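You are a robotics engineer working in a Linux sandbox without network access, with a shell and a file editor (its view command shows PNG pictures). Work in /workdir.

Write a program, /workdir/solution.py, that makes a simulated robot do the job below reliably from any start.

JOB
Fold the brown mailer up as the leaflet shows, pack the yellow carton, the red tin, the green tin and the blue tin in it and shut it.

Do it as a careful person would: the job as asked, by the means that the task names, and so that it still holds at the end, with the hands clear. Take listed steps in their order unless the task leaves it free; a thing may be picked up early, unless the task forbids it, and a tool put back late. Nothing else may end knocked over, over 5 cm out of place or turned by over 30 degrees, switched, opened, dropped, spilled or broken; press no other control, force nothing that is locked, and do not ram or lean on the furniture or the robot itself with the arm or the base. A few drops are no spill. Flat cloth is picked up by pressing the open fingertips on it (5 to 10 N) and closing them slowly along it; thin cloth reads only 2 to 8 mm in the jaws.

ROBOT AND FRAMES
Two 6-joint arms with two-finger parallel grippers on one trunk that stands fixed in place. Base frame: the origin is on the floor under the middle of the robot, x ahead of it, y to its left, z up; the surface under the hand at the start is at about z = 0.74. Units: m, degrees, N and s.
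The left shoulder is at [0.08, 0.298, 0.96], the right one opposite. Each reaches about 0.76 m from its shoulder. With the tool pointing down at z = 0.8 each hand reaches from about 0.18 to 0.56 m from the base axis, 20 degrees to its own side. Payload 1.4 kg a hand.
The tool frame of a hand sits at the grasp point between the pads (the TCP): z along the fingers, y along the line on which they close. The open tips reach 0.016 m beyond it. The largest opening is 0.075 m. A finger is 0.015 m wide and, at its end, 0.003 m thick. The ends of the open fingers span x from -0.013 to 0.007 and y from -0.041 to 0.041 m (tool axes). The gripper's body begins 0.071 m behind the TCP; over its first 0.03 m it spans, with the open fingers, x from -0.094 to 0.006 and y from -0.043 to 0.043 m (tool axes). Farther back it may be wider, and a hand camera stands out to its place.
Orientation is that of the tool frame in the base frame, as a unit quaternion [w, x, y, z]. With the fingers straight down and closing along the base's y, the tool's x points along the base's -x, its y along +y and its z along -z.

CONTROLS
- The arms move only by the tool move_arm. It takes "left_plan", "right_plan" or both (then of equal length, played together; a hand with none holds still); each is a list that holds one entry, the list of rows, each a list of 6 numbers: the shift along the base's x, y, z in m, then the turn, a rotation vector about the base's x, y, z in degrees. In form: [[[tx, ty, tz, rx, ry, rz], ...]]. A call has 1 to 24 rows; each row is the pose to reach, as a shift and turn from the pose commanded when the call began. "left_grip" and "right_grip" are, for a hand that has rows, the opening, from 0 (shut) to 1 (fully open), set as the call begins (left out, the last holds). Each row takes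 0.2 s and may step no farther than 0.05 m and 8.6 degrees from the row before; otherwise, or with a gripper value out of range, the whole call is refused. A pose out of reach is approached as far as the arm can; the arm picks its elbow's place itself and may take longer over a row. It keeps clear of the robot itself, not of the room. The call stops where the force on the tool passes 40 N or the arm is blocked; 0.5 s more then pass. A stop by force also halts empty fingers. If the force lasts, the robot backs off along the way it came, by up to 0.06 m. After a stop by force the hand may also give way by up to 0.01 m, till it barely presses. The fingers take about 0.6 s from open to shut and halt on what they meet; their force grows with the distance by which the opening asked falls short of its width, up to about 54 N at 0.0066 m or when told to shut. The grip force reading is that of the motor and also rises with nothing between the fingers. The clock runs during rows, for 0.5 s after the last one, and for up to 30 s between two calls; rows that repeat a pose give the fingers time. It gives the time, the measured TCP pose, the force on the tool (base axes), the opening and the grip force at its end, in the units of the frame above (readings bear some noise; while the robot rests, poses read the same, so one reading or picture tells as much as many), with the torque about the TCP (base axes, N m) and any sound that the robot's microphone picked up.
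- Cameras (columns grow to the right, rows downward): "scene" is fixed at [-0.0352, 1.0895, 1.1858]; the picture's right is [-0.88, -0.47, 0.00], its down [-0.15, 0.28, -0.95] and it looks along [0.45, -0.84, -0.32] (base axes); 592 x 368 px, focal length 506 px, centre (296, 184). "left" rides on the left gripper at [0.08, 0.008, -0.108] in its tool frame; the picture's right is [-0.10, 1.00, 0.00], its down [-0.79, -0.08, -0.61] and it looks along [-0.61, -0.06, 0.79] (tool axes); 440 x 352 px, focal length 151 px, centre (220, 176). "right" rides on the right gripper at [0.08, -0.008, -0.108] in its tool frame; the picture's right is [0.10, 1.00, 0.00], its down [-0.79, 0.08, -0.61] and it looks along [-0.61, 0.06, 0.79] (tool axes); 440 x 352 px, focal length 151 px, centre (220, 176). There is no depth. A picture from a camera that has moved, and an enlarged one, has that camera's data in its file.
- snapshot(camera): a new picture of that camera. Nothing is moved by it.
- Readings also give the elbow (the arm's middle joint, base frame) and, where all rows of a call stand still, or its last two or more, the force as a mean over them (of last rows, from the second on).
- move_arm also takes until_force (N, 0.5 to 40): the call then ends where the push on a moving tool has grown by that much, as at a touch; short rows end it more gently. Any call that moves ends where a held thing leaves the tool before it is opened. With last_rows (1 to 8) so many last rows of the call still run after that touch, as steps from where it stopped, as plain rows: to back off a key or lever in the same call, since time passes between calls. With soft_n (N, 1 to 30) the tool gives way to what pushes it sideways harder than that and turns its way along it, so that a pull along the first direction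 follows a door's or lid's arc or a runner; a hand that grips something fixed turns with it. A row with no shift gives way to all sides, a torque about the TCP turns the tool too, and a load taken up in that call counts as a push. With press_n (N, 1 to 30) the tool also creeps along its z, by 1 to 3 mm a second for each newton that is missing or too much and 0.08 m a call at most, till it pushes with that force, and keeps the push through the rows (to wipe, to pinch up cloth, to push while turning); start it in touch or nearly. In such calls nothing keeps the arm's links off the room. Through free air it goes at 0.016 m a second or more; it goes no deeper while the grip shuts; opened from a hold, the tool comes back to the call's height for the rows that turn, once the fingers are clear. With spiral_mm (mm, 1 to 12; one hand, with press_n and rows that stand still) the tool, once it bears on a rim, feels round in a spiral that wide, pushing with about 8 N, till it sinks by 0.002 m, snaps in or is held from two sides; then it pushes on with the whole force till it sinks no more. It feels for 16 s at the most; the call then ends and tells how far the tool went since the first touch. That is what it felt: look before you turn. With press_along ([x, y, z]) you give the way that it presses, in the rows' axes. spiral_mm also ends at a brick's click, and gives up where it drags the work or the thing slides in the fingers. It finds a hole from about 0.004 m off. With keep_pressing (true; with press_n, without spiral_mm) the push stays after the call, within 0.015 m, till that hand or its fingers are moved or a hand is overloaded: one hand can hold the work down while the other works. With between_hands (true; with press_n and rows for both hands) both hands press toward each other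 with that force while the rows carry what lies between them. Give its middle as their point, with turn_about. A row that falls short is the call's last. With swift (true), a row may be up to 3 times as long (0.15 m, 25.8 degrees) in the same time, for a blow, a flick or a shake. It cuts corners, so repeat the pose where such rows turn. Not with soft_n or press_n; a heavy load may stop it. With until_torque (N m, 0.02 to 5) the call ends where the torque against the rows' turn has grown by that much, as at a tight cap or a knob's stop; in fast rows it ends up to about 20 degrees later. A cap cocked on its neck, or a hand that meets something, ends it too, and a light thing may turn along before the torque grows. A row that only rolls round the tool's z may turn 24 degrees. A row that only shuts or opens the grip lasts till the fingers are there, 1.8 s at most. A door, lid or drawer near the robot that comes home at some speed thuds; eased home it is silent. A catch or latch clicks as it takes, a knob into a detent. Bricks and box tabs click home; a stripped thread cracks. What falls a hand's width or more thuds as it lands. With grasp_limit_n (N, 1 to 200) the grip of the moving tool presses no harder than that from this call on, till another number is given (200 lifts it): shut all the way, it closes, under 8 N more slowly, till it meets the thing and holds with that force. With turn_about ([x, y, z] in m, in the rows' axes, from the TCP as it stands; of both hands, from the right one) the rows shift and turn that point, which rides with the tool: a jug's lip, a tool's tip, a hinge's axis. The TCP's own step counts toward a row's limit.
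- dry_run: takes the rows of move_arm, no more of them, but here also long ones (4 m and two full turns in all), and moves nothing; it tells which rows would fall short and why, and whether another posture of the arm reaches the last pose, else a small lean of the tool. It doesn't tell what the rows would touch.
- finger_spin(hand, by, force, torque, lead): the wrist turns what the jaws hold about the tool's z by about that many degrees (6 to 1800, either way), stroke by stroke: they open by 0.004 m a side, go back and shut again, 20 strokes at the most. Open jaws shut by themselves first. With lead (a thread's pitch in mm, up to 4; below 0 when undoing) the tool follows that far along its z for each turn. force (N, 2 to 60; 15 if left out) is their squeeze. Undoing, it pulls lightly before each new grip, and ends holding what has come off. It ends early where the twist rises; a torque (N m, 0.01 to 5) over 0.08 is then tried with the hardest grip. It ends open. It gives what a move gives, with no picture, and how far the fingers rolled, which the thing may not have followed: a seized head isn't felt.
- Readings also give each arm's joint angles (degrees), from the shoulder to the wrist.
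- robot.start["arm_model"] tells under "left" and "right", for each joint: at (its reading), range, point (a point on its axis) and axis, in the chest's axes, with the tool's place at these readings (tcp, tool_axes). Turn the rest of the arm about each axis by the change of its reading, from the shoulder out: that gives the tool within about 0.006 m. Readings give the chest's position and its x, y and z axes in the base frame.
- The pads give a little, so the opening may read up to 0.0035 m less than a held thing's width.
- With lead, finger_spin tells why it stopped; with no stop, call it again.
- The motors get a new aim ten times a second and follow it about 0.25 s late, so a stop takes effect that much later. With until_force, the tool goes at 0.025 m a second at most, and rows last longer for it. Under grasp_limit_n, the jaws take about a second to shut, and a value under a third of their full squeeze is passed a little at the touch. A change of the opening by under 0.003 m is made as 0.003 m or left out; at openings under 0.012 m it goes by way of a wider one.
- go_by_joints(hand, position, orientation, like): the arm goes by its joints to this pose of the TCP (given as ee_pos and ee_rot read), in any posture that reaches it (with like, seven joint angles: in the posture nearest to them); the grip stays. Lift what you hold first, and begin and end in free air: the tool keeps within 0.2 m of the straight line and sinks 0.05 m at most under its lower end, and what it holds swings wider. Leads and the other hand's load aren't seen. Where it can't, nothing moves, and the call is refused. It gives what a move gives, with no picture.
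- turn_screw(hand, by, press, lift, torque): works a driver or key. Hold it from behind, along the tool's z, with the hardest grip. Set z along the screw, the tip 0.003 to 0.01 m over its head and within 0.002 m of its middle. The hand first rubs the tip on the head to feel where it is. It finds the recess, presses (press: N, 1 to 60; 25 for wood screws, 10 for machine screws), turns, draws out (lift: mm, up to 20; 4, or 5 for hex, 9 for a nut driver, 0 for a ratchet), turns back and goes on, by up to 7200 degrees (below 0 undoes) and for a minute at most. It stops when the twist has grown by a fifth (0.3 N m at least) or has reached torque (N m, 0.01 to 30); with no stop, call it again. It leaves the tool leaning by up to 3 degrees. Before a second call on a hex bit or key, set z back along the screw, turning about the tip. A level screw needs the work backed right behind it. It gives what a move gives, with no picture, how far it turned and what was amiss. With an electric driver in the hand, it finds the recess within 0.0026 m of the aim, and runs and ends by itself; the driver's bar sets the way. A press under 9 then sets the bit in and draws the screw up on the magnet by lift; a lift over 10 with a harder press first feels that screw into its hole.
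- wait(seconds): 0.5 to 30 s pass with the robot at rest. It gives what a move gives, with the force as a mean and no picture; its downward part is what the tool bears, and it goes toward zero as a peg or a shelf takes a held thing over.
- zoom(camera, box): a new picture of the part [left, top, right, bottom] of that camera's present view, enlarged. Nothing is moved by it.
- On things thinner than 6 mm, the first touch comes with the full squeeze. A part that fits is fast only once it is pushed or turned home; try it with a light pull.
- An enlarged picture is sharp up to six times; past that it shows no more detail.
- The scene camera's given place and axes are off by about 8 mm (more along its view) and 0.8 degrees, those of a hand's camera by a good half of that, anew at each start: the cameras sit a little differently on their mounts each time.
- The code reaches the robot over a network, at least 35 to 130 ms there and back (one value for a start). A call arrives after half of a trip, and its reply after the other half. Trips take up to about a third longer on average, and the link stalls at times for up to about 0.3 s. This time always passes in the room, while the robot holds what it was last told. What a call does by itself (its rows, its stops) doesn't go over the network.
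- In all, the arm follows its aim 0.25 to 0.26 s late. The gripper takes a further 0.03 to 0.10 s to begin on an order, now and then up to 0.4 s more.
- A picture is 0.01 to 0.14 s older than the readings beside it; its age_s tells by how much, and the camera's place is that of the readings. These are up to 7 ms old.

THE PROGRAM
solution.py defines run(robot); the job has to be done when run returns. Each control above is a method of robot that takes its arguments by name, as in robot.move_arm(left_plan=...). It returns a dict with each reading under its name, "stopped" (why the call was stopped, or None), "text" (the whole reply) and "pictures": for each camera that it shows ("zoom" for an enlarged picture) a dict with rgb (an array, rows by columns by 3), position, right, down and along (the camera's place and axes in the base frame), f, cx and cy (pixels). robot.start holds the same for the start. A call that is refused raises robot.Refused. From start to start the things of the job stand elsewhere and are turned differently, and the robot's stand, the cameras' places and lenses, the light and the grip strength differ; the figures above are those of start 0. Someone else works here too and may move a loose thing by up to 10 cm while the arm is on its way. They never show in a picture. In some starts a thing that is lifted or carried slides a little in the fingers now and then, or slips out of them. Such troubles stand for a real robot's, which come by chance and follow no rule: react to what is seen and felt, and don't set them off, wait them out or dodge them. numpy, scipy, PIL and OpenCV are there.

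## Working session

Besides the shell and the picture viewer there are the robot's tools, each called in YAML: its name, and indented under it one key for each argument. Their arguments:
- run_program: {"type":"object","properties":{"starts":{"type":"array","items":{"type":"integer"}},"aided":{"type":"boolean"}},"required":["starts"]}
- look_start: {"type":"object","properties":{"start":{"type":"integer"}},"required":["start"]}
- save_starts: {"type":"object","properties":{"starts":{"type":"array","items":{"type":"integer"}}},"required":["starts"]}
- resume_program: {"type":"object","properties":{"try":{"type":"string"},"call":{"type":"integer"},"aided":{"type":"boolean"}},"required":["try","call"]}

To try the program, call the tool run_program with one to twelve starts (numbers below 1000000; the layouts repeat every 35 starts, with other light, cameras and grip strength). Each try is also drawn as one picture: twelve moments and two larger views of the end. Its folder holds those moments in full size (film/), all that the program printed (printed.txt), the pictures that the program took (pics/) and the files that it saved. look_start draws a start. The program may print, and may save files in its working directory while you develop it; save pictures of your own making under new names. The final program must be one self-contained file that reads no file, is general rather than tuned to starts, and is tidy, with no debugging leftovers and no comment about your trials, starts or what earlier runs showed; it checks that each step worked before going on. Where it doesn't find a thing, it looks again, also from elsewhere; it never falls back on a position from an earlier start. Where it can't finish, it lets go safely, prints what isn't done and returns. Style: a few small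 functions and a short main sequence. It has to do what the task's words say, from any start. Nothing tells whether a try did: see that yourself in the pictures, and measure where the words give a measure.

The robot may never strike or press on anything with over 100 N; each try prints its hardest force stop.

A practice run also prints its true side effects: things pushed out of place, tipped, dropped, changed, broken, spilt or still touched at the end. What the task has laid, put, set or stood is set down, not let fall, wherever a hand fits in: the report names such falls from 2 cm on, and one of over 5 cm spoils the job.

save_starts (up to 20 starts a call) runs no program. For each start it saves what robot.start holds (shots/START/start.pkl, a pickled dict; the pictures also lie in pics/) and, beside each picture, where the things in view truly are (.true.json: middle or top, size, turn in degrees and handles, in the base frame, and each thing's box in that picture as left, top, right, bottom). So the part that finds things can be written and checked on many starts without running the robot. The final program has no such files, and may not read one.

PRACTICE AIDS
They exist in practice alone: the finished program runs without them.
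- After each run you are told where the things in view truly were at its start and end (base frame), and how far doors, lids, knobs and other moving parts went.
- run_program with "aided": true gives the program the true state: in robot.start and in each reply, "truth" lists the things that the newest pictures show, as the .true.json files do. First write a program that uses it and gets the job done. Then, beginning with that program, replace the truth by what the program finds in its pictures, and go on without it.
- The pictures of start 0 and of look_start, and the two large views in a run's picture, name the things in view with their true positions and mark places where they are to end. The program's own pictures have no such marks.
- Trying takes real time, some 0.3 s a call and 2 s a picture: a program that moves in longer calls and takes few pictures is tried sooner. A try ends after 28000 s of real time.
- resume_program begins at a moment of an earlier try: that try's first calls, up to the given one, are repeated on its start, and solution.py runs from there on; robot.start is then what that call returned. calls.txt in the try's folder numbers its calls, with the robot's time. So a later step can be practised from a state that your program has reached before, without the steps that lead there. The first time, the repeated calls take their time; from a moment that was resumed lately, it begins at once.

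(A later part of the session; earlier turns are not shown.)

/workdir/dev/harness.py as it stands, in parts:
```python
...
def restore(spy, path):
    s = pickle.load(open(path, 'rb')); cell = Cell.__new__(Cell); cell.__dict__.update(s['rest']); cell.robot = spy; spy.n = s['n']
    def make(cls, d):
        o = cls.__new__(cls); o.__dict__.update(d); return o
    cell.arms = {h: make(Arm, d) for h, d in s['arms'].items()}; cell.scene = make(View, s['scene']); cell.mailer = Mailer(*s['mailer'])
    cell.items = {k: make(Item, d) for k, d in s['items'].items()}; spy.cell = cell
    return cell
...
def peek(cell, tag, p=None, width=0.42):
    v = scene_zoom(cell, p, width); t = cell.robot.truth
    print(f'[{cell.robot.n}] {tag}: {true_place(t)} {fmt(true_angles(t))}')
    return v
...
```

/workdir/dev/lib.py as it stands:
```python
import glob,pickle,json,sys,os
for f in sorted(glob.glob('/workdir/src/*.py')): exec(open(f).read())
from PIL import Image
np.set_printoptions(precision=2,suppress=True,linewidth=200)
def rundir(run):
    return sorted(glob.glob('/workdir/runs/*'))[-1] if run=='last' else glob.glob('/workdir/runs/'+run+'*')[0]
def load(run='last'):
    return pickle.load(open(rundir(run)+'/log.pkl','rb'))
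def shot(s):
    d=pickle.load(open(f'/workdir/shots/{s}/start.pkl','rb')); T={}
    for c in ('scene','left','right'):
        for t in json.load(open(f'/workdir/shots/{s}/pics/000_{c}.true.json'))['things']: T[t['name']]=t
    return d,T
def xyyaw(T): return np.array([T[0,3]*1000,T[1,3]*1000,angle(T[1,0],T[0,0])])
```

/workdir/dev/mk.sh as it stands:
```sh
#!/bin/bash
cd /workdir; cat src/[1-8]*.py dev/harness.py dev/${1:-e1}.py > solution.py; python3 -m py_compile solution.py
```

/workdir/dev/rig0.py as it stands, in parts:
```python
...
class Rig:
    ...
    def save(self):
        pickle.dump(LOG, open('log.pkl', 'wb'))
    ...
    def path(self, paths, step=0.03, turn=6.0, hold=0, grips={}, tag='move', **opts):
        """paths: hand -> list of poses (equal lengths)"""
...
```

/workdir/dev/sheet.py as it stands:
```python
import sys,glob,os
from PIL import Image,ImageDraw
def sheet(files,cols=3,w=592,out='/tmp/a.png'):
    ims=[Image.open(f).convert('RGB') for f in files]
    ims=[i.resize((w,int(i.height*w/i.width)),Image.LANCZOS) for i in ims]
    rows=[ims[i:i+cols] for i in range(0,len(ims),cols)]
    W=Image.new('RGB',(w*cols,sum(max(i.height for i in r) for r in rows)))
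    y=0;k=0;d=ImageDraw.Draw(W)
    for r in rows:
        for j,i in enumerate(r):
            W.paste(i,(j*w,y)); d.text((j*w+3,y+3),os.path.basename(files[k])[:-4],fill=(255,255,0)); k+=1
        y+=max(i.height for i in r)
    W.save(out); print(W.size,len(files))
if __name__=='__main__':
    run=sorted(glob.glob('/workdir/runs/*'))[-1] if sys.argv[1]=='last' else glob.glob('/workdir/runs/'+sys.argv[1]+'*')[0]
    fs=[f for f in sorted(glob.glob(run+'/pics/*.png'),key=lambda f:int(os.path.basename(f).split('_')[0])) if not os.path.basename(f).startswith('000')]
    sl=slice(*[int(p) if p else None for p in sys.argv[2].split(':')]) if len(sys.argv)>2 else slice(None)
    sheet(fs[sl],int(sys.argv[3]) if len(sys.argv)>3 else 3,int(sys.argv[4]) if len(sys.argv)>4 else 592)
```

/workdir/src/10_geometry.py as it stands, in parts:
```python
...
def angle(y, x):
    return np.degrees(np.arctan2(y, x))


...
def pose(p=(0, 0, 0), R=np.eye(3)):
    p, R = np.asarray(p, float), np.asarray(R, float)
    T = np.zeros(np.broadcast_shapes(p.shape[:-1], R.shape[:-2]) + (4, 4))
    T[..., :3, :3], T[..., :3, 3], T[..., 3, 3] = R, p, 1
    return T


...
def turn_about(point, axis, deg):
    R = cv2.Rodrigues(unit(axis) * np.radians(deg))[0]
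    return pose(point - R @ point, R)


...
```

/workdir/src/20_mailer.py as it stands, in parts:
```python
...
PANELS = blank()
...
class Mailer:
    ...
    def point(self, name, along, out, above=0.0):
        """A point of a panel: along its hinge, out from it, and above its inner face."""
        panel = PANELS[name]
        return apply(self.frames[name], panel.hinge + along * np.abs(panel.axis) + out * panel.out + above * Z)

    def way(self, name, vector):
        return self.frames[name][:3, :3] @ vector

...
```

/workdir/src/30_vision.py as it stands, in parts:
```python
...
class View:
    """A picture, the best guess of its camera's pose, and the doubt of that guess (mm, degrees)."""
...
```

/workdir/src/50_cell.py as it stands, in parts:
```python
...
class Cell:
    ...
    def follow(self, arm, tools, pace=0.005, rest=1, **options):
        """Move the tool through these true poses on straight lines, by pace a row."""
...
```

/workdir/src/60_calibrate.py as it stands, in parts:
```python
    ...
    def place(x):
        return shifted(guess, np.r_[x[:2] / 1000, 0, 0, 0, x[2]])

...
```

resume_program:
  try: "022_start14"
  call: 82
  aided: true

```text
start 14: the program ran to its end; ended at 235 s after 49 calls; force stops 2, the hardest at 46 N; side effects: mailer front is still touched; picture: runs/027_start14/film.png
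truly, at the start (base frame, m): brown mailer middle [0.372, 0.043, 0.741], turned -92.0 degrees; yellow carton middle [0.529, -0.175, 0.751], turned -54.0 degrees; brown mailer inside top [0.376, 0.043, 0.743], turned -92.0 degrees; red tin middle [0.313, 0.359, 0.75], turned 120.0 degrees; green tin middle [0.526, 0.245, 0.75], turned -123.0 degrees; blue tin middle [0.27, -0.25, 0.75], turned -76.0 degrees; brown mailer right front ear middle [0.272, -0.082, 0.741], turned to -0.0 degrees (shut 90.0, open 0.0); brown mailer right outer wall middle [0.367, -0.093, 0.741], turned to 0.0 degrees (shut 90.0, open 0.0); brown mailer front wall middle [0.276, 0.047, 0.741], turned to 0.0 degrees (shut 90.0, open 0.0); brown mailer right wall top middle [0.365, -0.129, 0.741], turned to 0.0 degrees (shut 90.0, open 0.0); brown mailer right inner wall middle [0.364, -0.164, 0.741], turned to 0.0 degrees (shut 90.0, open 0.0); brown mailer left front ear middle [0.282, 0.175, 0.741], turned to -0.0 degrees (shut 90.0, open 0.0); brown mailer left outer wall middle [0.378, 0.179, 0.741], turned to 0.0 degrees (shut 90.0, open 0.0); brown mailer left wall top middle [0.379, 0.215, 0.741], turned to 0.0 degrees (shut 90.0, open 0.0); brown mailer right back ear middle [0.462, -0.089, 0.741], turned to 0.0 degrees (shut 90.0, open 0.0); brown mailer left inner wall middle [0.381, 0.25, 0.741], turned to 0.0 degrees (shut 90.0, open 0.0)
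truly, at the end (base frame, m): brown mailer middle [0.392, 0.052, 0.742], turned -92.0 degrees; yellow carton middle [0.536, -0.182, 0.751], turned -59.0 degrees; brown mailer inside top [0.396, 0.052, 0.743], turned -92.0 degrees; red tin middle [0.313, 0.359, 0.75], turned 120.0 degrees; green tin middle [0.526, 0.245, 0.75], turned -123.0 degrees; blue tin middle [0.27, -0.25, 0.75], turned -76.0 degrees; brown mailer front wall middle [0.323, 0.054, 0.773], turned to 80.2 degrees (shut 90.0, open 0.0); brown mailer right front ear middle [0.319, -0.074, 0.772], turned to -0.0 degrees (shut 90.0, open 0.0); brown mailer right outer wall middle [0.388, -0.084, 0.742], turned to 0.1 degrees (shut 90.0, open 0.0); brown mailer left front ear middle [0.327, 0.183, 0.772], turned to -0.0 degrees (shut 90.0, open 0.0); brown mailer back wall middle [0.489, 0.049, 0.742], turned to -0.0 degrees (shut 90.0, open 0.0); brown mailer left outer wall middle [0.397, 0.188, 0.742], turned to 0.0 degrees (shut 90.0, open 0.0); brown mailer right wall top middle [0.387, -0.12, 0.742], turned to -0.1 degrees (shut 90.0, open 0.0); brown mailer right back ear middle [0.483, -0.079, 0.742], turned to 0.3 degrees (shut 90.0, open 0.0); brown mailer right inner wall middle [0.385, -0.155, 0.742], turned to -0.0 degrees (shut 90.0, open 0.0); brown mailer left wall top middle [0.398, 0.224, 0.742], turned to 0.0 degrees (shut 90.0, open 0.0)
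truly, parts that move: brown mailer right front ear turns from 90 (shut) to 0 (open) degrees: -0 at the start, -0 to -0 on the way, -0 at the end; brown mailer right outer wall turns from 90 (shut) to 0 (open) degrees: 0 at the start, 0 to 0.7 on the way, 0.1 at the end; brown mailer front wall turns from 90 (shut) to 0 (open) degrees: 0 at the start, 0 to 132 on the way, 80.2 at the end; brown mailer right wall top turns from 90 (shut) to 0 (open) degrees: 0 at the start, -0.1 to 0 on the way, -0.1 at the end; brown mailer right inner wall turns from 90 (shut) to 0 (open) degrees: 0 at the start, -0.1 to 0 on the way, -0 at the end; brown mailer left front ear turns from 90 (shut) to 0 (open) degrees: -0 at the start, -0 to -0 on the way, -0 at the end; brown mailer left outer wall turns from 90 (shut) to 0 (open) degrees: 0 at the start, 0 to 0.1 on the way, 0 at the end; brown mailer left wall top turns from 90 (shut) to 0 (open) degrees: 0 at the start, 0 to 0 on the way, 0 at the end
[('left', np.float64(-4.2), 140), ('left', np.float64(-6.9), 140), ('left', np.float64(2.5), 130), ('left', np.float64(2.4), 130), ('left', np.float64(1.0), 120), ('left', np.float64(1.0), 120), ('right', np.float64(0.4), 140), ('right', np.float64(-0.0), 140), ('right', np.float64(3.3), 130), ('right', np.float64(3.3), 130), ('right', np.float64(1.0), 120), ('right', np.float64(1.0), 120)]
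right [ 0.4  0.5 -0.8] [-0.5  0.5 -0.7]
hold 0.019272727272727275 [ 3.8  4.7 23.4]
[ 5.4  2.3  9.5 14.6]
[95] start: [393.  16.  -1. 741.   0.] front=14
None [-3.3  1.4 -5.2]
[97] lifted: [393.  15.  -1. 741.   0.] front=37
None [-7.3  0.2  3.7]
[99] half: [393.  15.  -1. 741.   0.] front=33
stopped in row 3 (right hand): the force on the tool passed its limit at 46 N (the readings are from after the stop); the commanded pose is now the measured one [-6.6 -5.1  6.5] 0.0025
[101] pinched: [396.  16.  -1. 741.   0.] front=62
== pinched: call 104
None [-2.5 -5.9 17.8] [-0.2 -0.2 -0. ]
[106] turned 90: [410.  20.  -2. 741.   0.] front=86
[109] open: [424.  22.  -3. 742.   0.] front=43
[111] open+5: [424.  22.  -3. 742.   0.] front=43
[113] shut: [416.  34.  -4. 742.   0.] front=72
stopped in row 3 (right hand): the force on the tool passed its limit at 40 N (the readings are from after the stop); the commanded pose is now the measured one [-1.8 -1.6  3. ] [-0.1 -0.2  0. ]
[115] turned 110: [420.  36.  -4. 742.   0.] front=74
[118] open: [416.  42.  -3. 742.   0.] front=50
[120] open+5: [416.  42.  -3. 742.   0.] front=50
[122] shut: [405.  51.  -2. 741.   0.] front=78
None [-2.  -1.3  5.9] [-0.  -0.1 -0. ]
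[124] turned 130.00000000000003: [385.  49.  -1. 741.   0.] front=132
[127] open: [388.  55.  -2. 742.   0.] front=68
[129] open+5: [388.  55.  -2. 742.   0.] front=68
[131] shut: [392.  52.  -2. 742.   0.] front=80
```

```bash
cd /workdir && python3 dev/sheet.py 027 -13: 3 520
```

```text
(1560, 1615) 13
```

View /tmp/a.png

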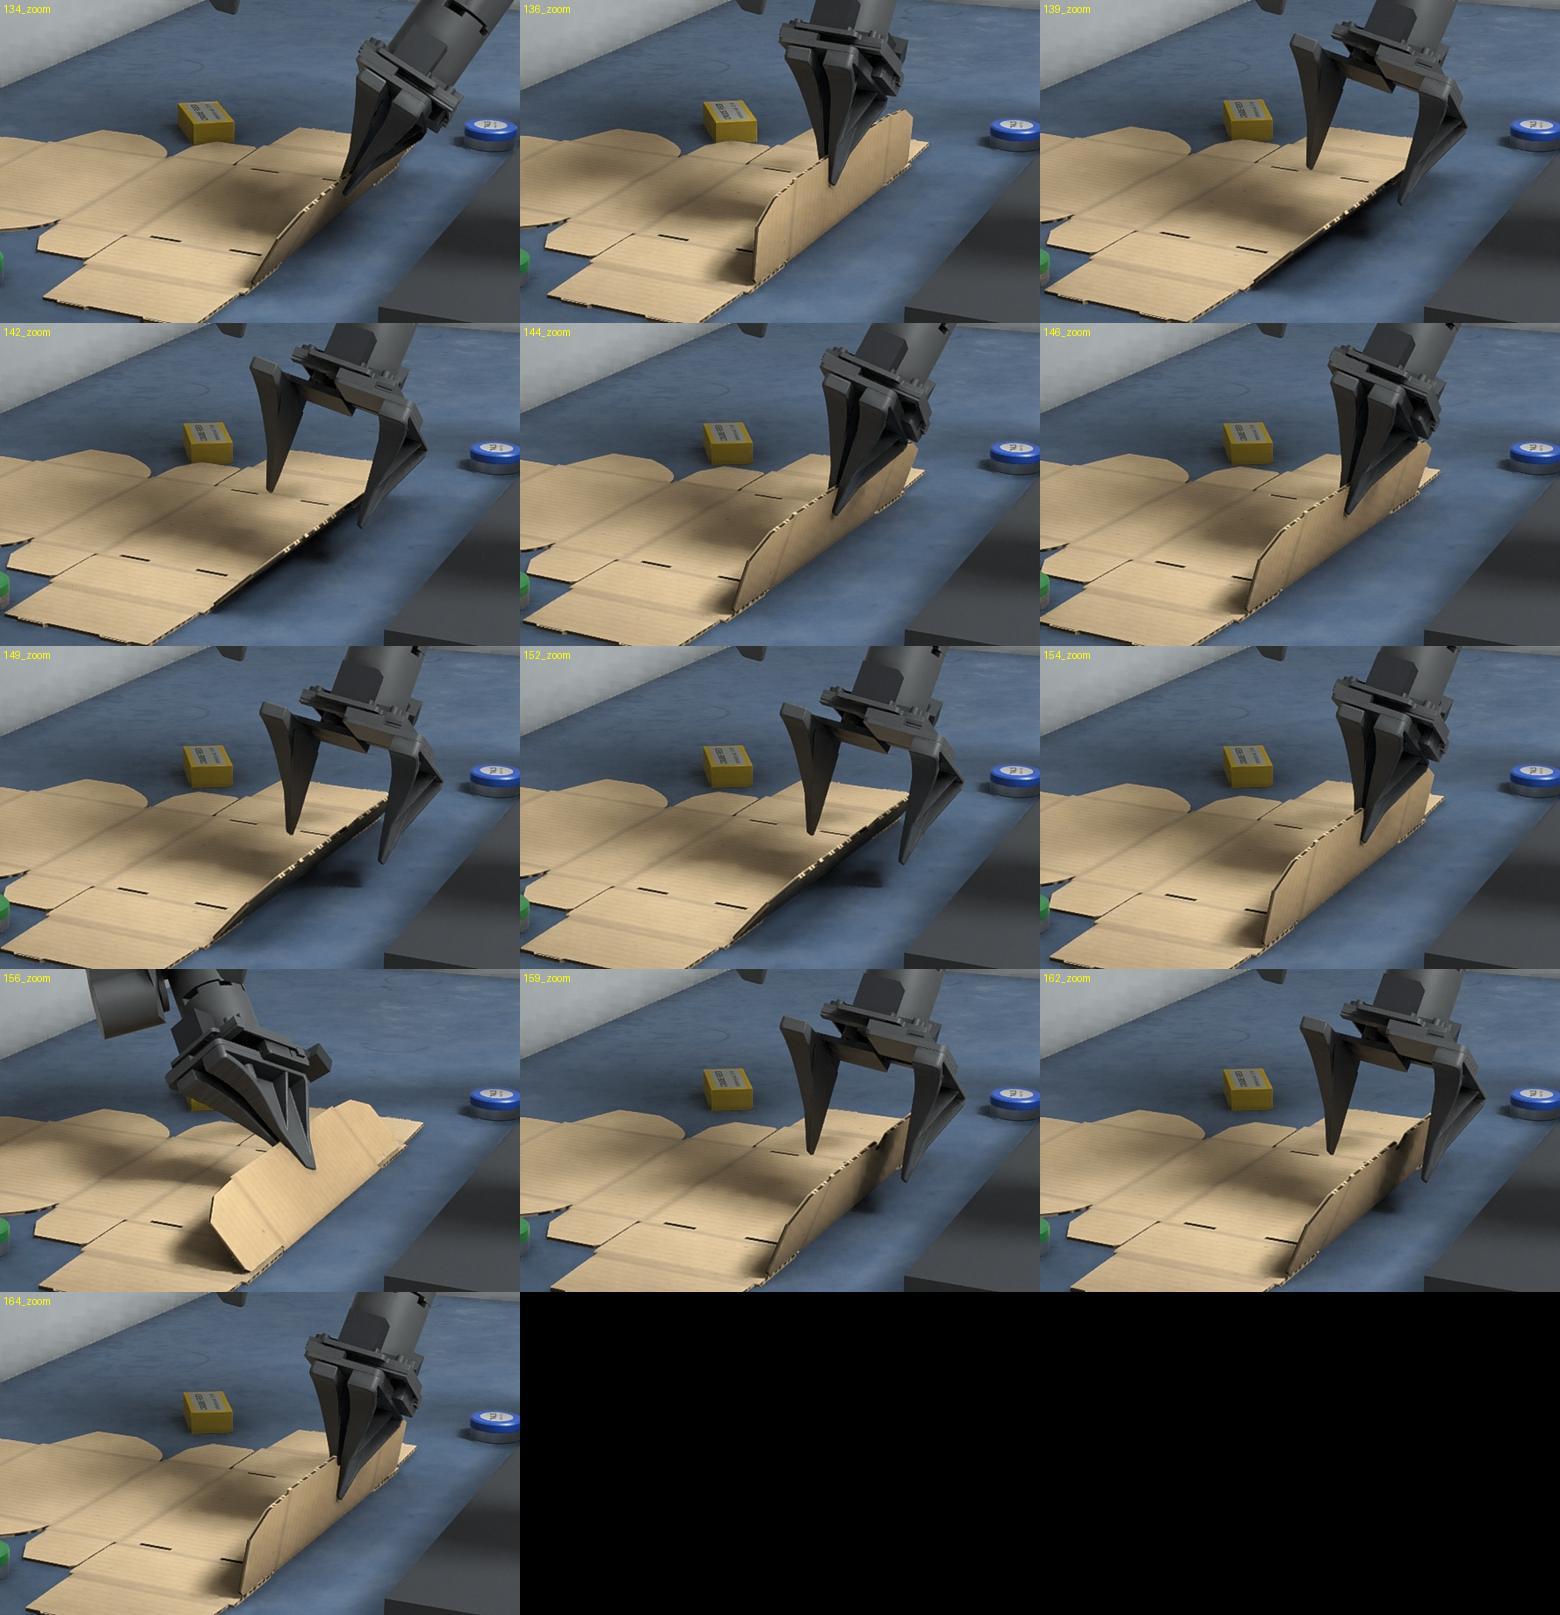

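```bash
cd /workdir && cat > dev/e5.py <<'E'
def experiment(spy):
    cell = restore(spy,'/workdir/runs/027_start14/state_pinched.pkl')
    name='front'; M=cell.mailer; arm=cell.arms['right']
    hinge,axis=M.point(name,0,0),M.way(name,PANELS[name].axis)
    t0=arm.tool; y=t0[:3,1]*np.sign(t0[2,1]); a0=angle(y@M.place[:3,0],y[2]); print('tool angle',a0, M.angles[name])
    # slide back while turning, so that the blank stays off the carton
    T=lambda a: pose([-0.02,0,0])@turn_about(hinge,axis,a-a0)@t0
    cell.follow(arm,[T(a0)])
    now=a0
    def go(a,**k):
        nonlocal now
        why=cell.follow(arm,[T(b) for b in np.linspace(now,a,8)[1:]],pace=0.008,**k); now=a; return why
    for a,dwell,back in ((100,0,56),(100,0,56),(100,30,56),(100,60,60),(138,0,74),(138,30,76)):
        print(go(a,rest=1),arm.force,arm.torque); peek(cell,f'turned {a}')
        for _ in range(dwell//30): spy.wait(seconds=30)
        if dwell: peek(cell,'dwelt')
        go(back); peek(cell,'back')
        cell.follow(arm,[T(back)],grip=0.025,rest=3); peek(cell,'open')
        cell.follow(arm,[T(back)],grip=0,rest=3); print(arm.force)
E
dev/mk.sh e5
```

```text
(no output)
```

resume_program:
  try: "027_start14"
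  call: 104
  aided: true

```text
start 14: the program ran to its end; ended at 369 s after 50 calls; force stops 1, the hardest at 46 N; side effects: mailer front is still touched; picture: runs/028_start14/film.png
truly, at the start (base frame, m): brown mailer middle [0.372, 0.043, 0.741], turned -92.0 degrees; yellow carton middle [0.529, -0.175, 0.751], turned -54.0 degrees; brown mailer inside top [0.376, 0.043, 0.743], turned -92.0 degrees; red tin middle [0.313, 0.359, 0.75], turned 120.0 degrees; green tin middle [0.526, 0.245, 0.75], turned -123.0 degrees; blue tin middle [0.27, -0.25, 0.75], turned -76.0 degrees; brown mailer right front ear middle [0.272, -0.082, 0.741], turned to -0.0 degrees (shut 90.0, open 0.0); brown mailer right outer wall middle [0.367, -0.093, 0.741], turned to 0.0 degrees (shut 90.0, open 0.0); brown mailer front wall middle [0.276, 0.047, 0.741], turned to 0.0 degrees (shut 90.0, open 0.0); brown mailer right wall top middle [0.365, -0.129, 0.741], turned to 0.0 degrees (shut 90.0, open 0.0); brown mailer right inner wall middle [0.364, -0.164, 0.741], turned to 0.0 degrees (shut 90.0, open 0.0); brown mailer left front ear middle [0.282, 0.175, 0.741], turned to -0.0 degrees (shut 90.0, open 0.0); brown mailer left outer wall middle [0.378, 0.179, 0.741], turned to 0.0 degrees (shut 90.0, open 0.0); brown mailer left wall top middle [0.379, 0.215, 0.741], turned to 0.0 degrees (shut 90.0, open 0.0); brown mailer right back ear middle [0.462, -0.089, 0.741], turned to 0.0 degrees (shut 90.0, open 0.0); brown mailer left inner wall middle [0.381, 0.25, 0.741], turned to 0.0 degrees (shut 90.0, open 0.0)
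truly, at the end (base frame, m): brown mailer middle [0.378, 0.024, 0.742], turned -91.0 degrees; yellow carton middle [0.529, -0.175, 0.751], turned -54.0 degrees; brown mailer inside top [0.382, 0.024, 0.743], turned -91.0 degrees; red tin middle [0.313, 0.359, 0.75], turned 120.0 degrees; green tin middle [0.526, 0.245, 0.75], turned -123.0 degrees; blue tin middle [0.27, -0.25, 0.75], turned -76.0 degrees; brown mailer front wall middle [0.306, 0.025, 0.773], turned to 75.7 degrees (shut 90.0, open 0.0); brown mailer left front ear middle [0.308, 0.154, 0.772], turned to -1.1 degrees (shut 90.0, open 0.0); brown mailer right front ear middle [0.303, -0.104, 0.772], turned to -1.1 degrees (shut 90.0, open 0.0); brown mailer left outer wall middle [0.38, 0.16, 0.742], turned to 0.2 degrees (shut 90.0, open 0.0); brown mailer right outer wall middle [0.376, -0.112, 0.742], turned to 0.0 degrees (shut 90.0, open 0.0); brown mailer left wall top middle [0.38, 0.196, 0.742], turned to 0.0 degrees (shut 90.0, open 0.0); brown mailer back wall middle [0.474, 0.022, 0.742], turned to -0.0 degrees (shut 90.0, open 0.0); brown mailer right wall top middle [0.375, -0.148, 0.742], turned to 0.0 degrees (shut 90.0, open 0.0); brown mailer left inner wall middle [0.381, 0.231, 0.742], turned to -0.0 degrees (shut 90.0, open 0.0); brown mailer left back ear middle [0.475, 0.151, 0.742], turned to 0.2 degrees (shut 90.0, open 0.0)
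truly, parts that move: brown mailer right front ear turns from 90 (shut) to 0 (open) degrees: -0 at the start, -4.5 to -0 on the way, -1.1 at the end; brown mailer right outer wall turns from 90 (shut) to 0 (open) degrees: 0 at the start, 0 to 0.2 on the way, 0 at the end; brown mailer front wall turns from 90 (shut) to 0 (open) degrees: 0 at the start, 0 to 137.8 on the way, 75.7 at the end; brown mailer right wall top turns from 90 (shut) to 0 (open) degrees: 0 at the start, -0.1 to 0 on the way, 0 at the end; brown mailer right inner wall turns from 90 (shut) to 0 (open) degrees: 0 at the start, 0 to 0 on the way, -0 at the end; brown mailer left front ear turns from 90 (shut) to 0 (open) degrees: -0 at the start, -4.5 to -0 on the way, -1.1 at the end; brown mailer left outer wall turns from 90 (shut) to 0 (open) degrees: 0 at the start, 0 to 0.3 on the way, 0.2 at the end; brown mailer left wall top turns from 90 (shut) to 0 (open) degrees: 0 at the start, 0 to 0 on the way, 0 at the end
tool angle 62.236882422162076 61.4
None [-3.9 -3.7  1.1] [ 0.1 -0.2 -0.1]
[107] turned 100: [383.  15.  -1. 743.   1.] front=97
[109] back: [376.  14.  -2. 742.   0.] front=56
[111] open: [376.  14.  -2. 741.   0.] front=48
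[-1.   0.6  1.3]
None [-3.1 -2.8  3.1] [ 0.  -0.1 -0. ]
[114] turned 100: [382.  16.  -1. 741.   0.] front=98
[116] back: [379.  16.  -1. 742.   0.] front=56
[118] open: [379.  16.  -1. 742.   0.] front=51
[-0.4 -1.3  0. ]
None [-3.2 -2.3  2.3] [ 0.1 -0.2 -0.1]
[121] turned 100: [381.  18.  -1. 742.   0.] front=98
[123] dwelt: [381.  18.  -1. 742.   0.] front=98
[125] back: [378.  19.  -1. 742.   0.] front=56
[127] open: [377.  19.  -1. 742.   0.] front=56
[-0.4  0.   2.7]
None [-4.6 -4.5  2.5] [-0.1 -0.2 -0. ]
[130] turned 100: [380.  20.  -1. 742.   0.] front=98
[133] dwelt: [380.  20.  -1. 742.   0.] front=98
[135] back: [375.  19.  -1. 741.   0.] front=60
[137] open: [375.  19.  -1. 741.   0.] front=57
[-0.1 -2.6  1.5]
None [-13.7  -4.2   3.2] [ 0.4 -1.1 -0.1]
[140] turned 138: [381.  26.  -4. 741.   0.] front=137 LFE=-3 RFE=-3
[142] back: [377.  22.  -1. 742.   0.] front=74
[144] open: [377.  22.  -1. 742.   0.] front=70
[0.3 0.8 0.7]
None [-12.7  -6.2   5.9] [ 0.1 -0.5 -0. ]
[147] turned 138: [376.  22.  -2. 741.   0.] front=137 LFE=-3 RFE=-3
[149] dwelt: [376.  22.  -2. 741.   0.] front=138 LFE=-4 RFE=-4
[151] back: [378.  24.  -1. 742.   0.] front=76
[153] open: [378.  24.  -1. 742.   0.] front=76
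[-0.3  0.  -1.3]
```

```bash
cd /workdir && for r in runs/006* runs/008* runs/027* runs/028*; do echo $r; stat -c '%y %n' $r/solution.py $r/film.png $r/printed.txt; done; stat -c '%y %n' solution.py; tail -5 runs/028_start14/calls.txt | cut -c1-200; python3 - <<'E'
import sys; sys.path.insert(0,'dev')
from lib import *
for s in range(20):
    d,T=shot(s); m=T['brown mailer']
    print(s,np.round(m['centre'][:2],3),round((m['yaw']+270)%360-180),[ (k.split()[0],np.round(T[k]['centre'][:2],2).tolist()) for k in ('yellow carton','red tin','green tin','blue tin') if k in T],[k for k in T if 'mailer' not in k and 'tin' not in k and 'carton' not in k])
E
```

```text
runs/006_start3
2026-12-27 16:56:51.529228163 +0000 runs/006_start3/solution.py
1970-01-01 00:00:00.000000000 +0000 runs/006_start3/film.png
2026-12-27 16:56:53.922681900 +0000 runs/006_start3/printed.txt
runs/006_start5
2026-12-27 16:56:51.723216342 +0000 runs/006_start5/solution.py
1970-01-01 00:00:00.000000000 +0000 runs/006_start5/film.png
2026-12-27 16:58:26.044151523 +0000 runs/006_start5/printed.txt
runs/008_start14
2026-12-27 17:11:52.256775760 +0000 runs/008_start14/solution.py
1970-01-01 00:00:00.000000000 +0000 runs/008_start14/film.png
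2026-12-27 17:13:19.884194255 +0000 runs/008_start14/printed.txt
runs/027_start14
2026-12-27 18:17:53.059633747 +0000 runs/027_start14/solution.py
1970-01-01 00:00:00.000000000 +0000 runs/027_start14/film.png
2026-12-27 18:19:16.980383429 +0000 runs/027_start14/printed.txt
runs/028_start14
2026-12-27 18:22:36.886533162 +0000 runs/028_start14/solution.py
1970-01-01 00:00:00.000000000 +0000 runs/028_start14/film.png
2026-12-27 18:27:15.900406324 +0000 runs/028_start14/printed.txt
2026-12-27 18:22:30.050759605 +0000 solution.py
150 365.2 s move_arm
151 365.3 s zoom
152 367.3 s move_arm
153 367.4 s zoom
154 369.0 s move_arm
0 [0.39 0.09] -11 [('yellow', [0.2, -0.1]), ('red', [0.27, 0.39]), ('green', [0.44, 0.4]), ('blue', [0.2, -0.24])] []
1 [0.43 0.15] -13 [('yellow', [0.61, -0.14]), ('red', [0.58, 0.32]), ('green', [0.58, 0.42]), ('blue', [0.5, -0.31])] []
2 [ 0.31 -0.03] -8 [('yellow', [0.38, -0.41]), ('red', [0.4, 0.27]), ('green', [0.45, 0.18]), ('blue', [0.26, -0.34])] []
3 [0.41 0.04] -12 [('yellow', [0.41, -0.3]), ('red', [0.3, 0.31]), ('green', [0.39, 0.31]), ('blue', [0.5, -0.21])] []
4 [ 0.42 -0.02] -32 [('yellow', [0.61, -0.34]), ('red', [0.52, 0.42]), ('green', [0.52, 0.29]), ('blue', [0.47, -0.33])] []
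5 [ 0.33 -0.05] 0 [('yellow', [0.3, -0.34]), ('red', [0.27, 0.28]), ('green', [0.43, 0.25]), ('blue', [0.42, -0.42])] []
6 [ 0.44 -0.02] 9 [('yellow', [0.64, -0.34]), ('red', [0.52, 0.26]), ('green', [0.56, 0.18]), ('blue', [0.35, -0.37])] []
7 [ 0.28 -0.08] -32 [('yellow', [0.21, -0.38]), ('red', [0.27, 0.21]), ('green', [0.42, 0.22]), ('blue', [0.29, -0.52])] []
8 [0.34 0.01] -15 [('yellow', [0.21, -0.32]), ('red', [0.23, 0.32]), ('green', [0.4, 0.38]), ('blue', [0.45, -0.34])] []
9 [0.37 0.07] 1 [('yellow', [0.32, -0.3]), ('red', [0.3, 0.37]), ('green', [0.38, 0.39]), ('blue', [0.51, -0.19])] []
10 [0.45 0.02] -8 [('yellow', [0.55, -0.35]), ('red', [0.32, 0.29]), ('green', [0.51, 0.4]), ('blue', [0.3, -0.23])] []
11 [ 0.41 -0.04] -16 [('yellow', [0.42, -0.44]), ('red', [0.34, 0.21]), ('green', [0.54, 0.3]), ('blue', [0.68, -0.27])] []
12 [ 0.33 -0.02] -12 [('yellow', [0.45, -0.3]), ('red', [0.27, 0.28]), ('green', [0.45, 0.36]), ('blue', [0.25, -0.34])] []
13 [0.27 0.08] -12 [('yellow', [0.55, -0.13]), ('red', [0.34, 0.41]), ('green', [0.44, 0.38]), ('blue', [0.31, -0.3])] []
14 [0.37 0.04] -2 [('yellow', [0.53, -0.18]), ('red', [0.31, 0.36]), ('green', [0.53, 0.24]), ('blue', [0.27, -0.25])] []
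15 [ 0.42 -0.07] 7 [('yellow', [0.64, -0.28]), ('red', [0.43, 0.28]), ('green', [0.53, 0.26]), ('blue', [0.34, -0.38])] []
16 [0.27 0.02] -19 [('yellow', [0.39, -0.29]), ('red', [0.21, 0.27]), ('green', [0.33, 0.31]), ('blue', [0.49, -0.26])] []
17 [ 0.32 -0.13] 8 [('yellow', [0.55, -0.32]), ('red', [0.24, 0.2]), ('green', [0.45, 0.16]), ('blue', [0.4, -0.45])] []
18 [0.41 0.  ] -14 [('yellow', [0.45, -0.37]), ('red', [0.32, 0.26]), ('green', [0.52, 0.28]), ('blue', [0.69, -0.24])] []
19 [ 0.44 -0.03] -16 [('yellow', [0.52, -0.3]), ('red', [0.45, 0.31]), ('green', [0.44, 0.48]), ('blue', [0.32, -0.32])] []
```

```bash
cd /workdir && python3 - <<'E'
import sys; sys.path.insert(0,'dev')
from sheet import sheet
sheet([f'/workdir/shots/{s}/pics/000_scene.png' for s in range(20)],4,440)
E
```

```text
(1760, 1365) 20
```

View /tmp/a.png

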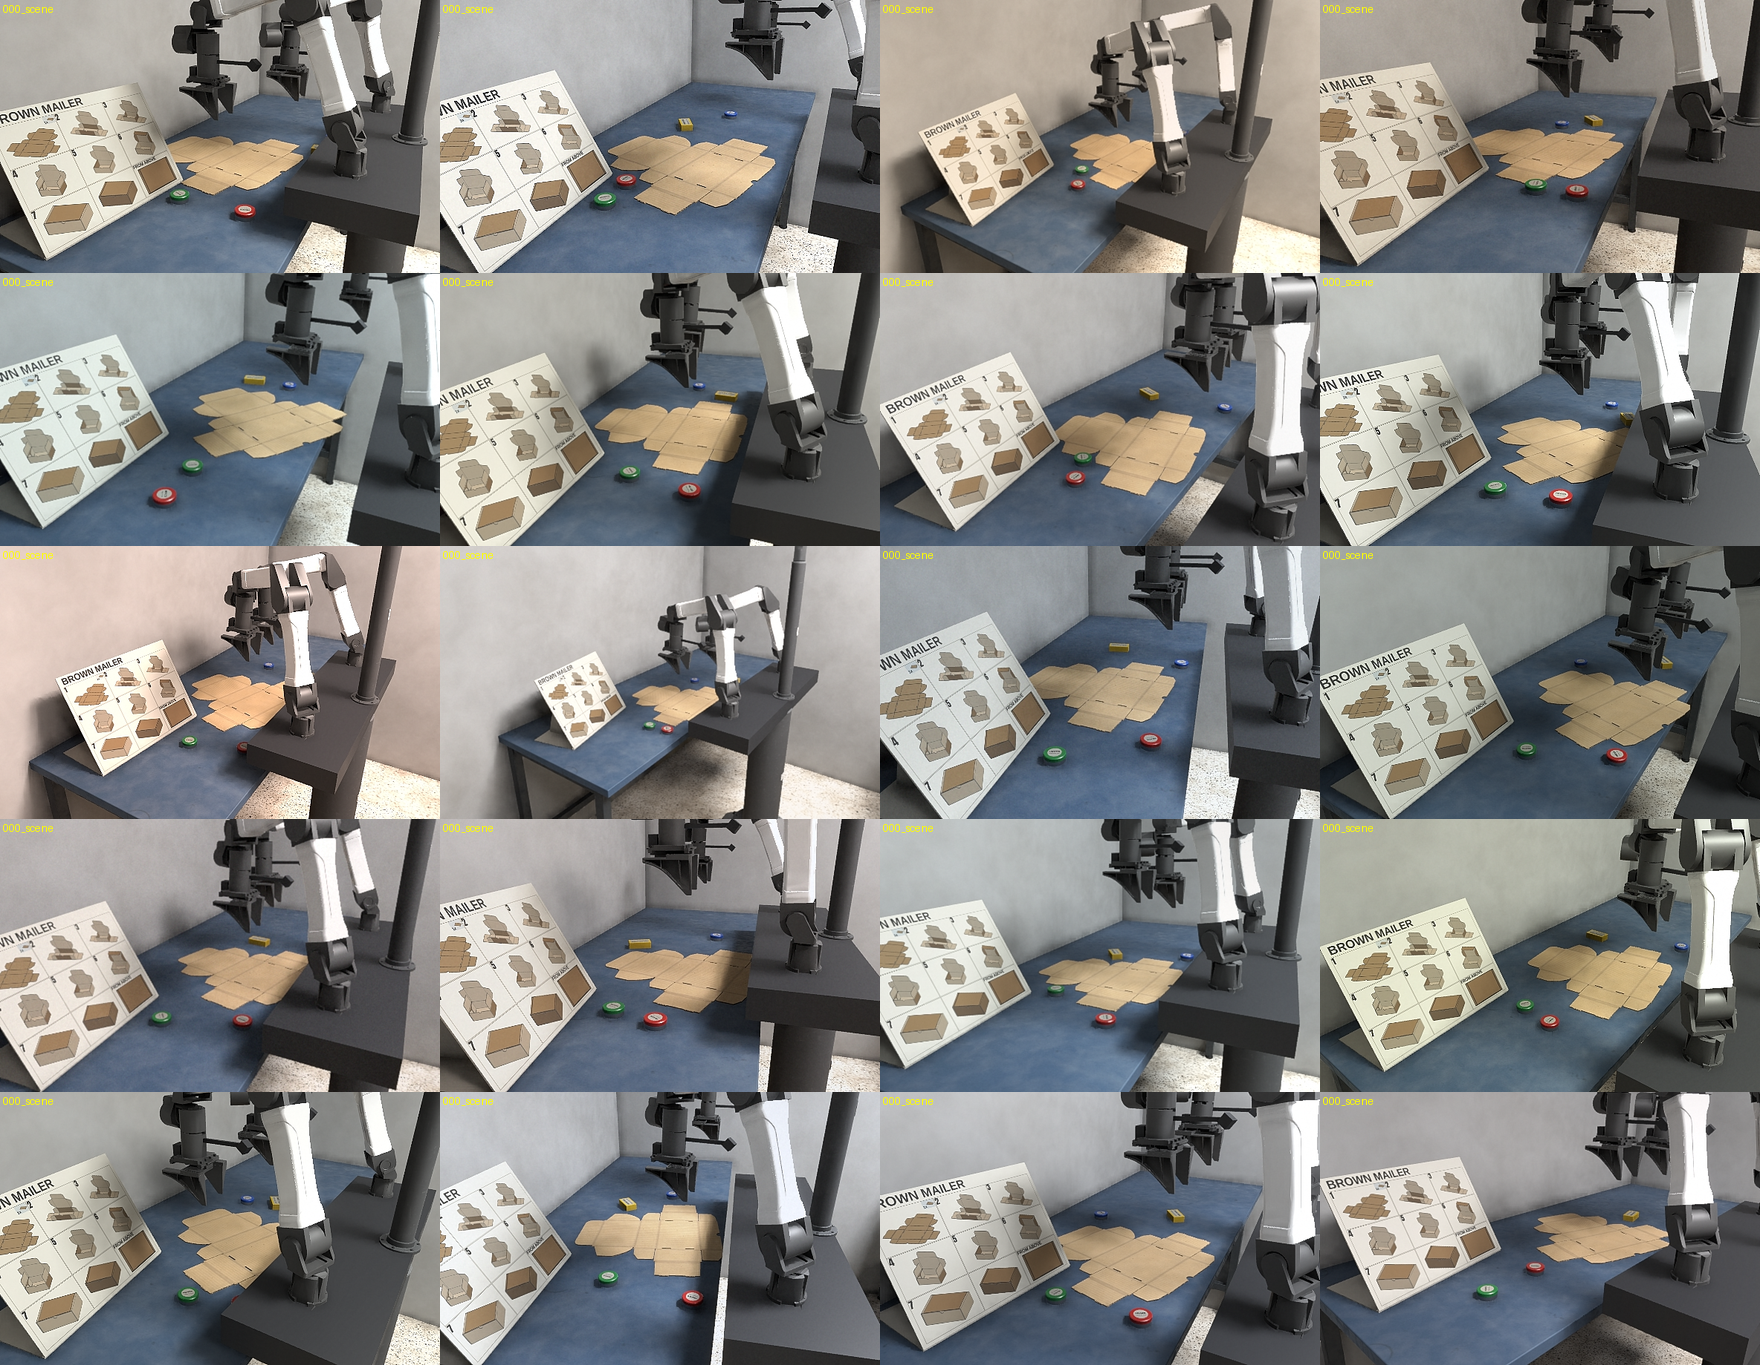

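```bash
cd /workdir && cat > dev/crops.py <<'E'
from lib import *
tiles=[]
for s in range(20):
    d,T=shot(s); row=[]
    for name in ('yellow carton','red tin','green tin','blue tin'):
        got=None
        for c in ('left','right','scene'):
            for t in json.load(open(f'/workdir/shots/{s}/pics/000_{c}.true.json'))['things']:
                if t['name']==name:
                    b=t['box']; w=b[2]-b[0]
                    if got is None or w>got[0]: got=(w,c,b)
        if got is None: row.append(np.zeros((96,96,3),np.uint8)); continue
        w,c,b=got; im=Image.fromarray(d['pictures'][c]['rgb']); cx,cy=(b[0]+b[2])/2,(b[1]+b[3])/2; r=max(w*0.8,14)
        row.append(np.array(im.crop((int(cx-r),int(cy-r),int(cx+r),int(cy+r))).resize((96,96),Image.BICUBIC)))
    tiles.append(np.hstack(row))
Image.fromarray(np.vstack([np.hstack(tiles[i:i+4]) for i in range(0,20,4)])).save('/tmp/a.png')
print(shot(3)[1]['yellow carton'],shot(3)[1]['red tin'])
E
python3 dev/crops.py
```

```text
Traceback (most recent call last):
  File "/workdir/dev/crops.py", line 10, in <module>
    b=t['box']; w=b[2]-b[0]
      ~^^^^^^^
KeyError: 'box'
```

View /tmp/a.png

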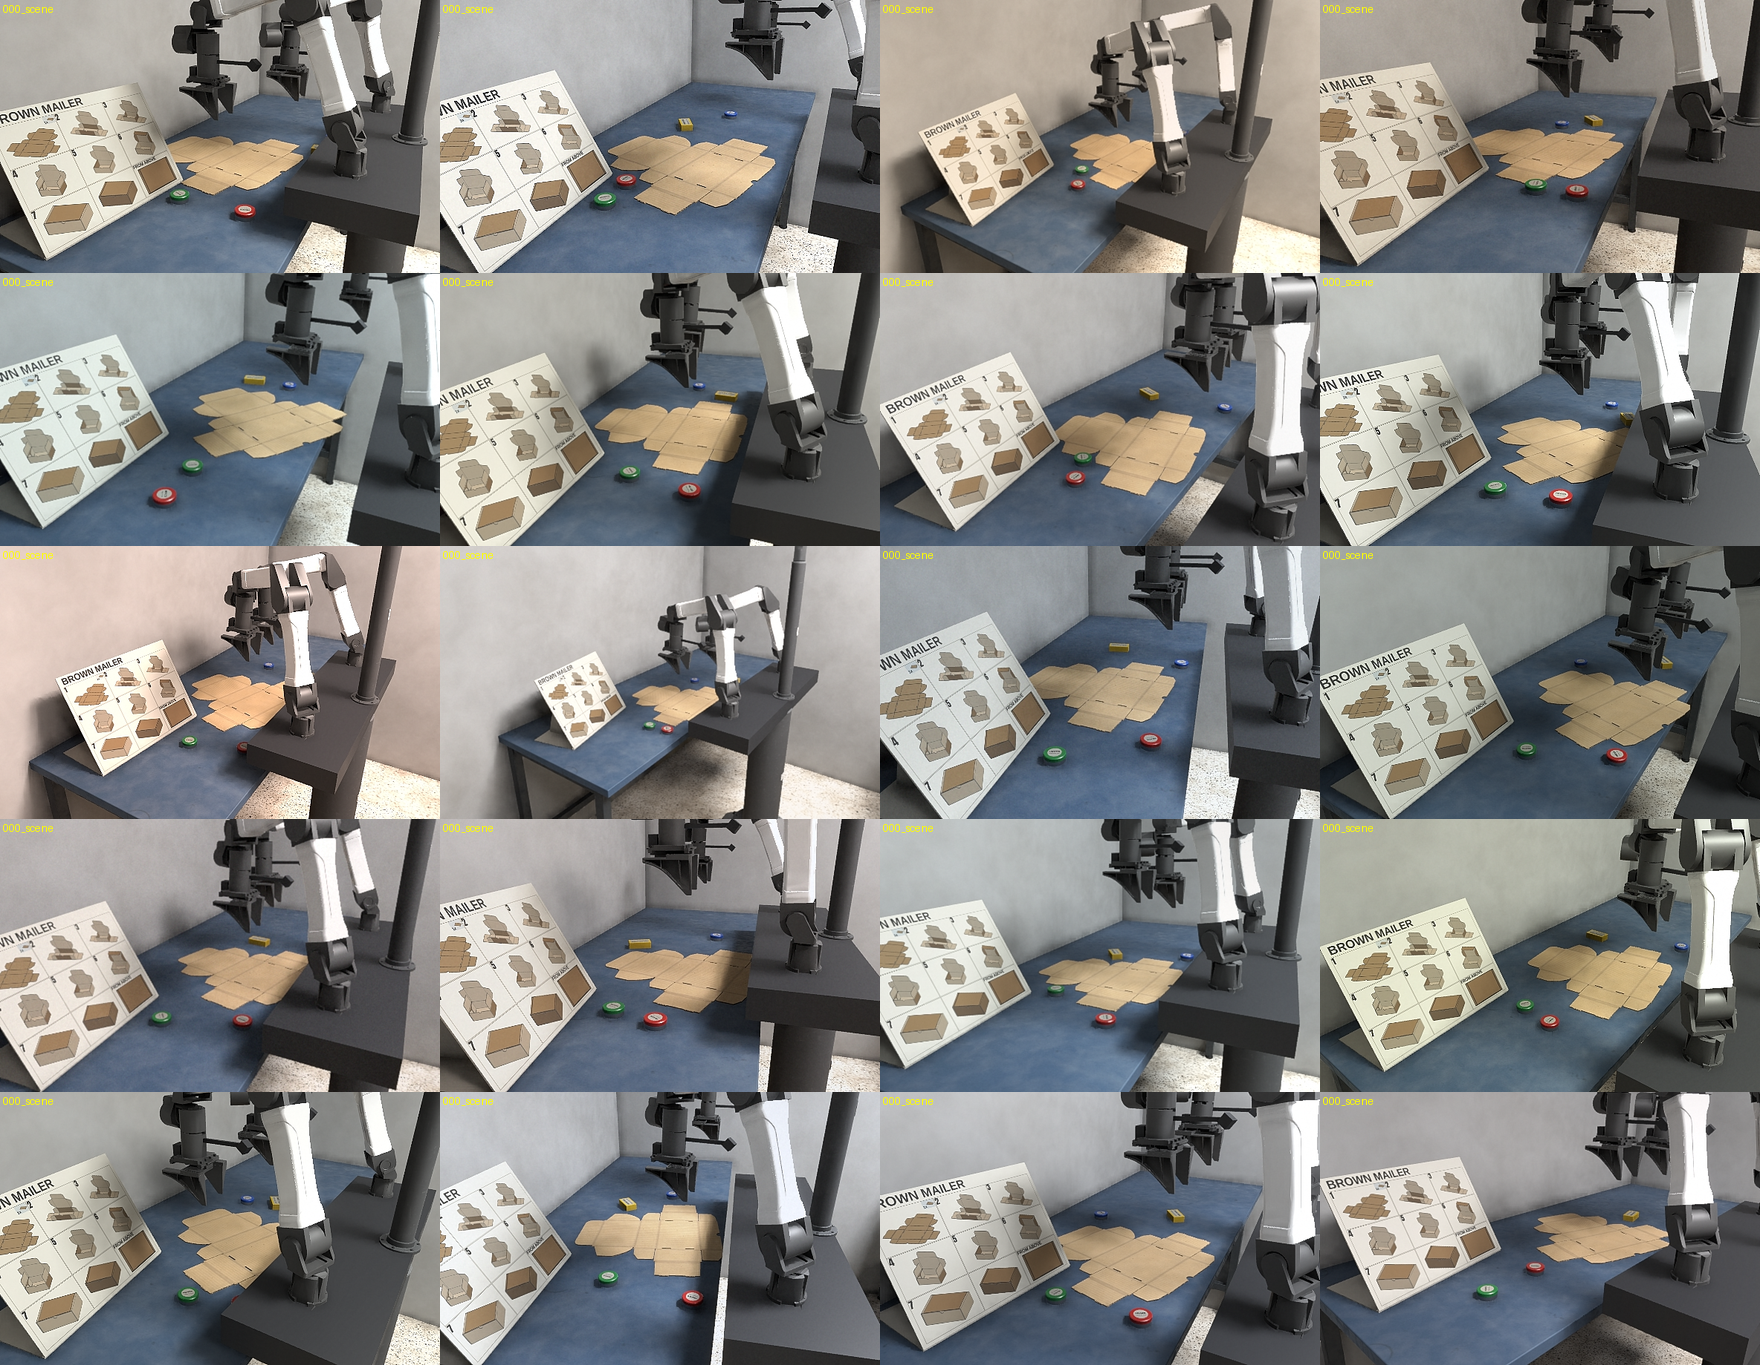

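```bash
cd /workdir && python3 - <<'E'
import json
d=json.load(open('shots/3/pics/000_scene.true.json')); print(d.keys())
for t in d['things']:
    if 'mailer' not in t['name']: print(t)
E
```

```text
dict_keys(['time_s', 'things'])
{'name': 'yellow carton', 'centre': [0.407, -0.295, 0.751], 'size': [0.075, 0.04, 0.022], 'yaw': -52.0, 'tilt': 0, 'foot_top_z': [0.74, 0.762], 'box': [355, 155, 381, 171]}
{'name': 'red tin', 'centre': [0.297, 0.311, 0.75], 'size': [0.048, 0.048, 0.02], 'yaw': -78.0, 'tilt': 0, 'foot_top_z': [0.74, 0.76], 'box': [330, 249, 361, 273]}
{'name': 'green tin', 'centre': [0.39, 0.312, 0.75], 'size': [0.048, 0.048, 0.02], 'yaw': 101.0, 'tilt': 0, 'foot_top_z': [0.74, 0.76], 'box': [275, 241, 305, 264]}
{'name': 'blue tin', 'centre': [0.498, -0.206, 0.75], 'size': [0.048, 0.048, 0.02], 'yaw': -96.0, 'tilt': 0, 'foot_top_z': [0.74, 0.76], 'box': [316, 163, 335, 174]}
```

```bash
cd /workdir && sed -i "s/if t\['name'\]==name:/if t['name']==name and 'box' in t:/" dev/crops.py && python3 dev/crops.py >/dev/null && echo ok
```

```text
ok
```

View /tmp/a.png

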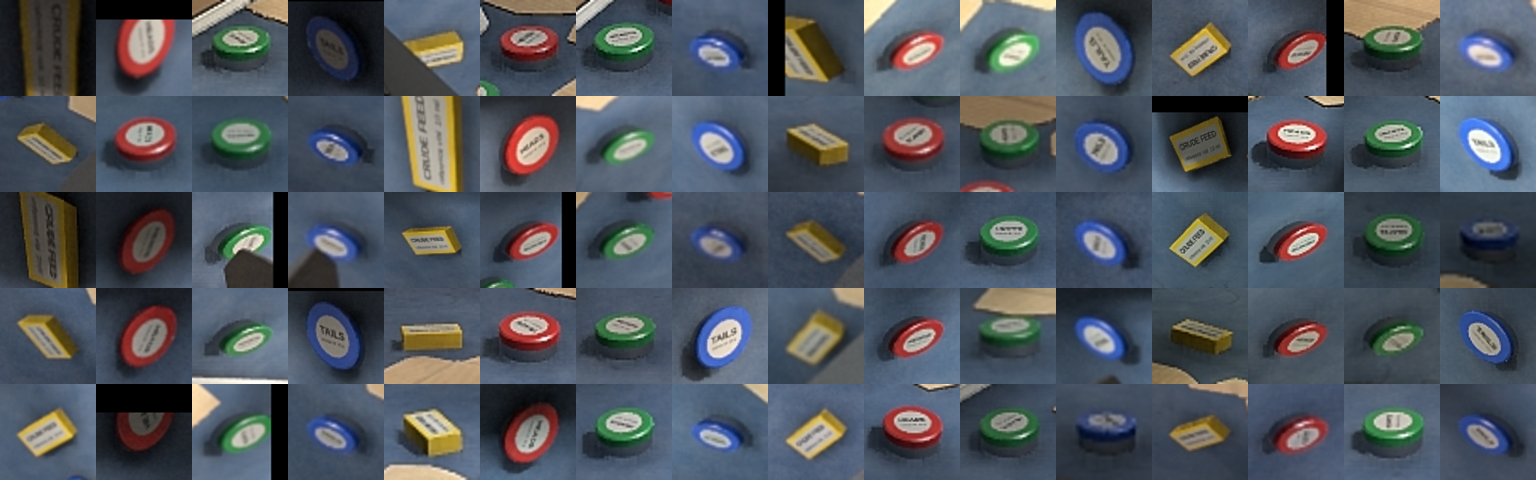

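```bash
cd /workdir && cat > dev/colors.py <<'E'
from lib import *
canvas=np.full((700,700,3),255,np.uint8)
def put(ac,col):
    p=((ac+[1.0,2.2])*200).astype(int); ok=(p>=0).all(1)&(p<700).all(1); canvas[p[ok,1],p[ok,0]]=col[ok]
tabs=[]
items=[]
for s in range(20):
    d,T=shot(s)
    for c in ('left','right','scene'):
        v=View(d['pictures'][c]); L=np.log(v.rgb+8); ac=np.stack([L[...,0]-L[...,1],L[...,2]-L[...,1]],-1)
        t=np.median(ac[v.warmth<-0.15],0); tabs.append(t); ac=ac-t
        m=np.ones(ac.shape[:2],bool)
        for th in json.load(open(f'/workdir/shots/{s}/pics/000_{c}.true.json'))['things']:
            if 'box' in th and 'mailer' not in th['name']:
                b=th['box']; m[max(b[1]-3,0):b[3]+3,max(b[0]-3,0):b[2]+3]=False
                sl=np.s_[max(b[1],0):b[3],max(b[0],0):b[2]]; items.append((ac[sl].reshape(-1,2),v.rgb[sl].reshape(-1,3).astype(np.uint8)))
        put(ac[m],np.zeros((m.sum(),3),np.uint8))
bg=canvas.copy(); canvas[:]=255
for a,c in items: put(a,c)
for im in (bg,canvas):
    for k in np.arange(0,700,100): im[k,:]=180; im[:,k]=180
    im[440,:]=(255,0,0); im[:,200]=(255,0,0)
Image.fromarray(np.hstack([bg,canvas])).save('/tmp/a.png'); print(np.min(tabs,0),np.max(tabs,0))
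E
python3 dev/colors.py
```

```text
[nan nan] [nan nan]
numpy/_core/fromnumeric.py:3860: RuntimeWarning: Mean of empty slice.
  return _methods._mean(a, axis=axis, dtype=dtype,
numpy/_core/_methods.py:136: RuntimeWarning: invalid value encountered in divide
  ret = um.true_divide(
/workdir/dev/colors.py:4: RuntimeWarning: invalid value encountered in cast
  p=((ac+[1.0,2.2])*200).astype(int); ok=(p>=0).all(1)&(p<700).all(1); canvas[p[ok,1],p[ok,0]]=col[ok]
```

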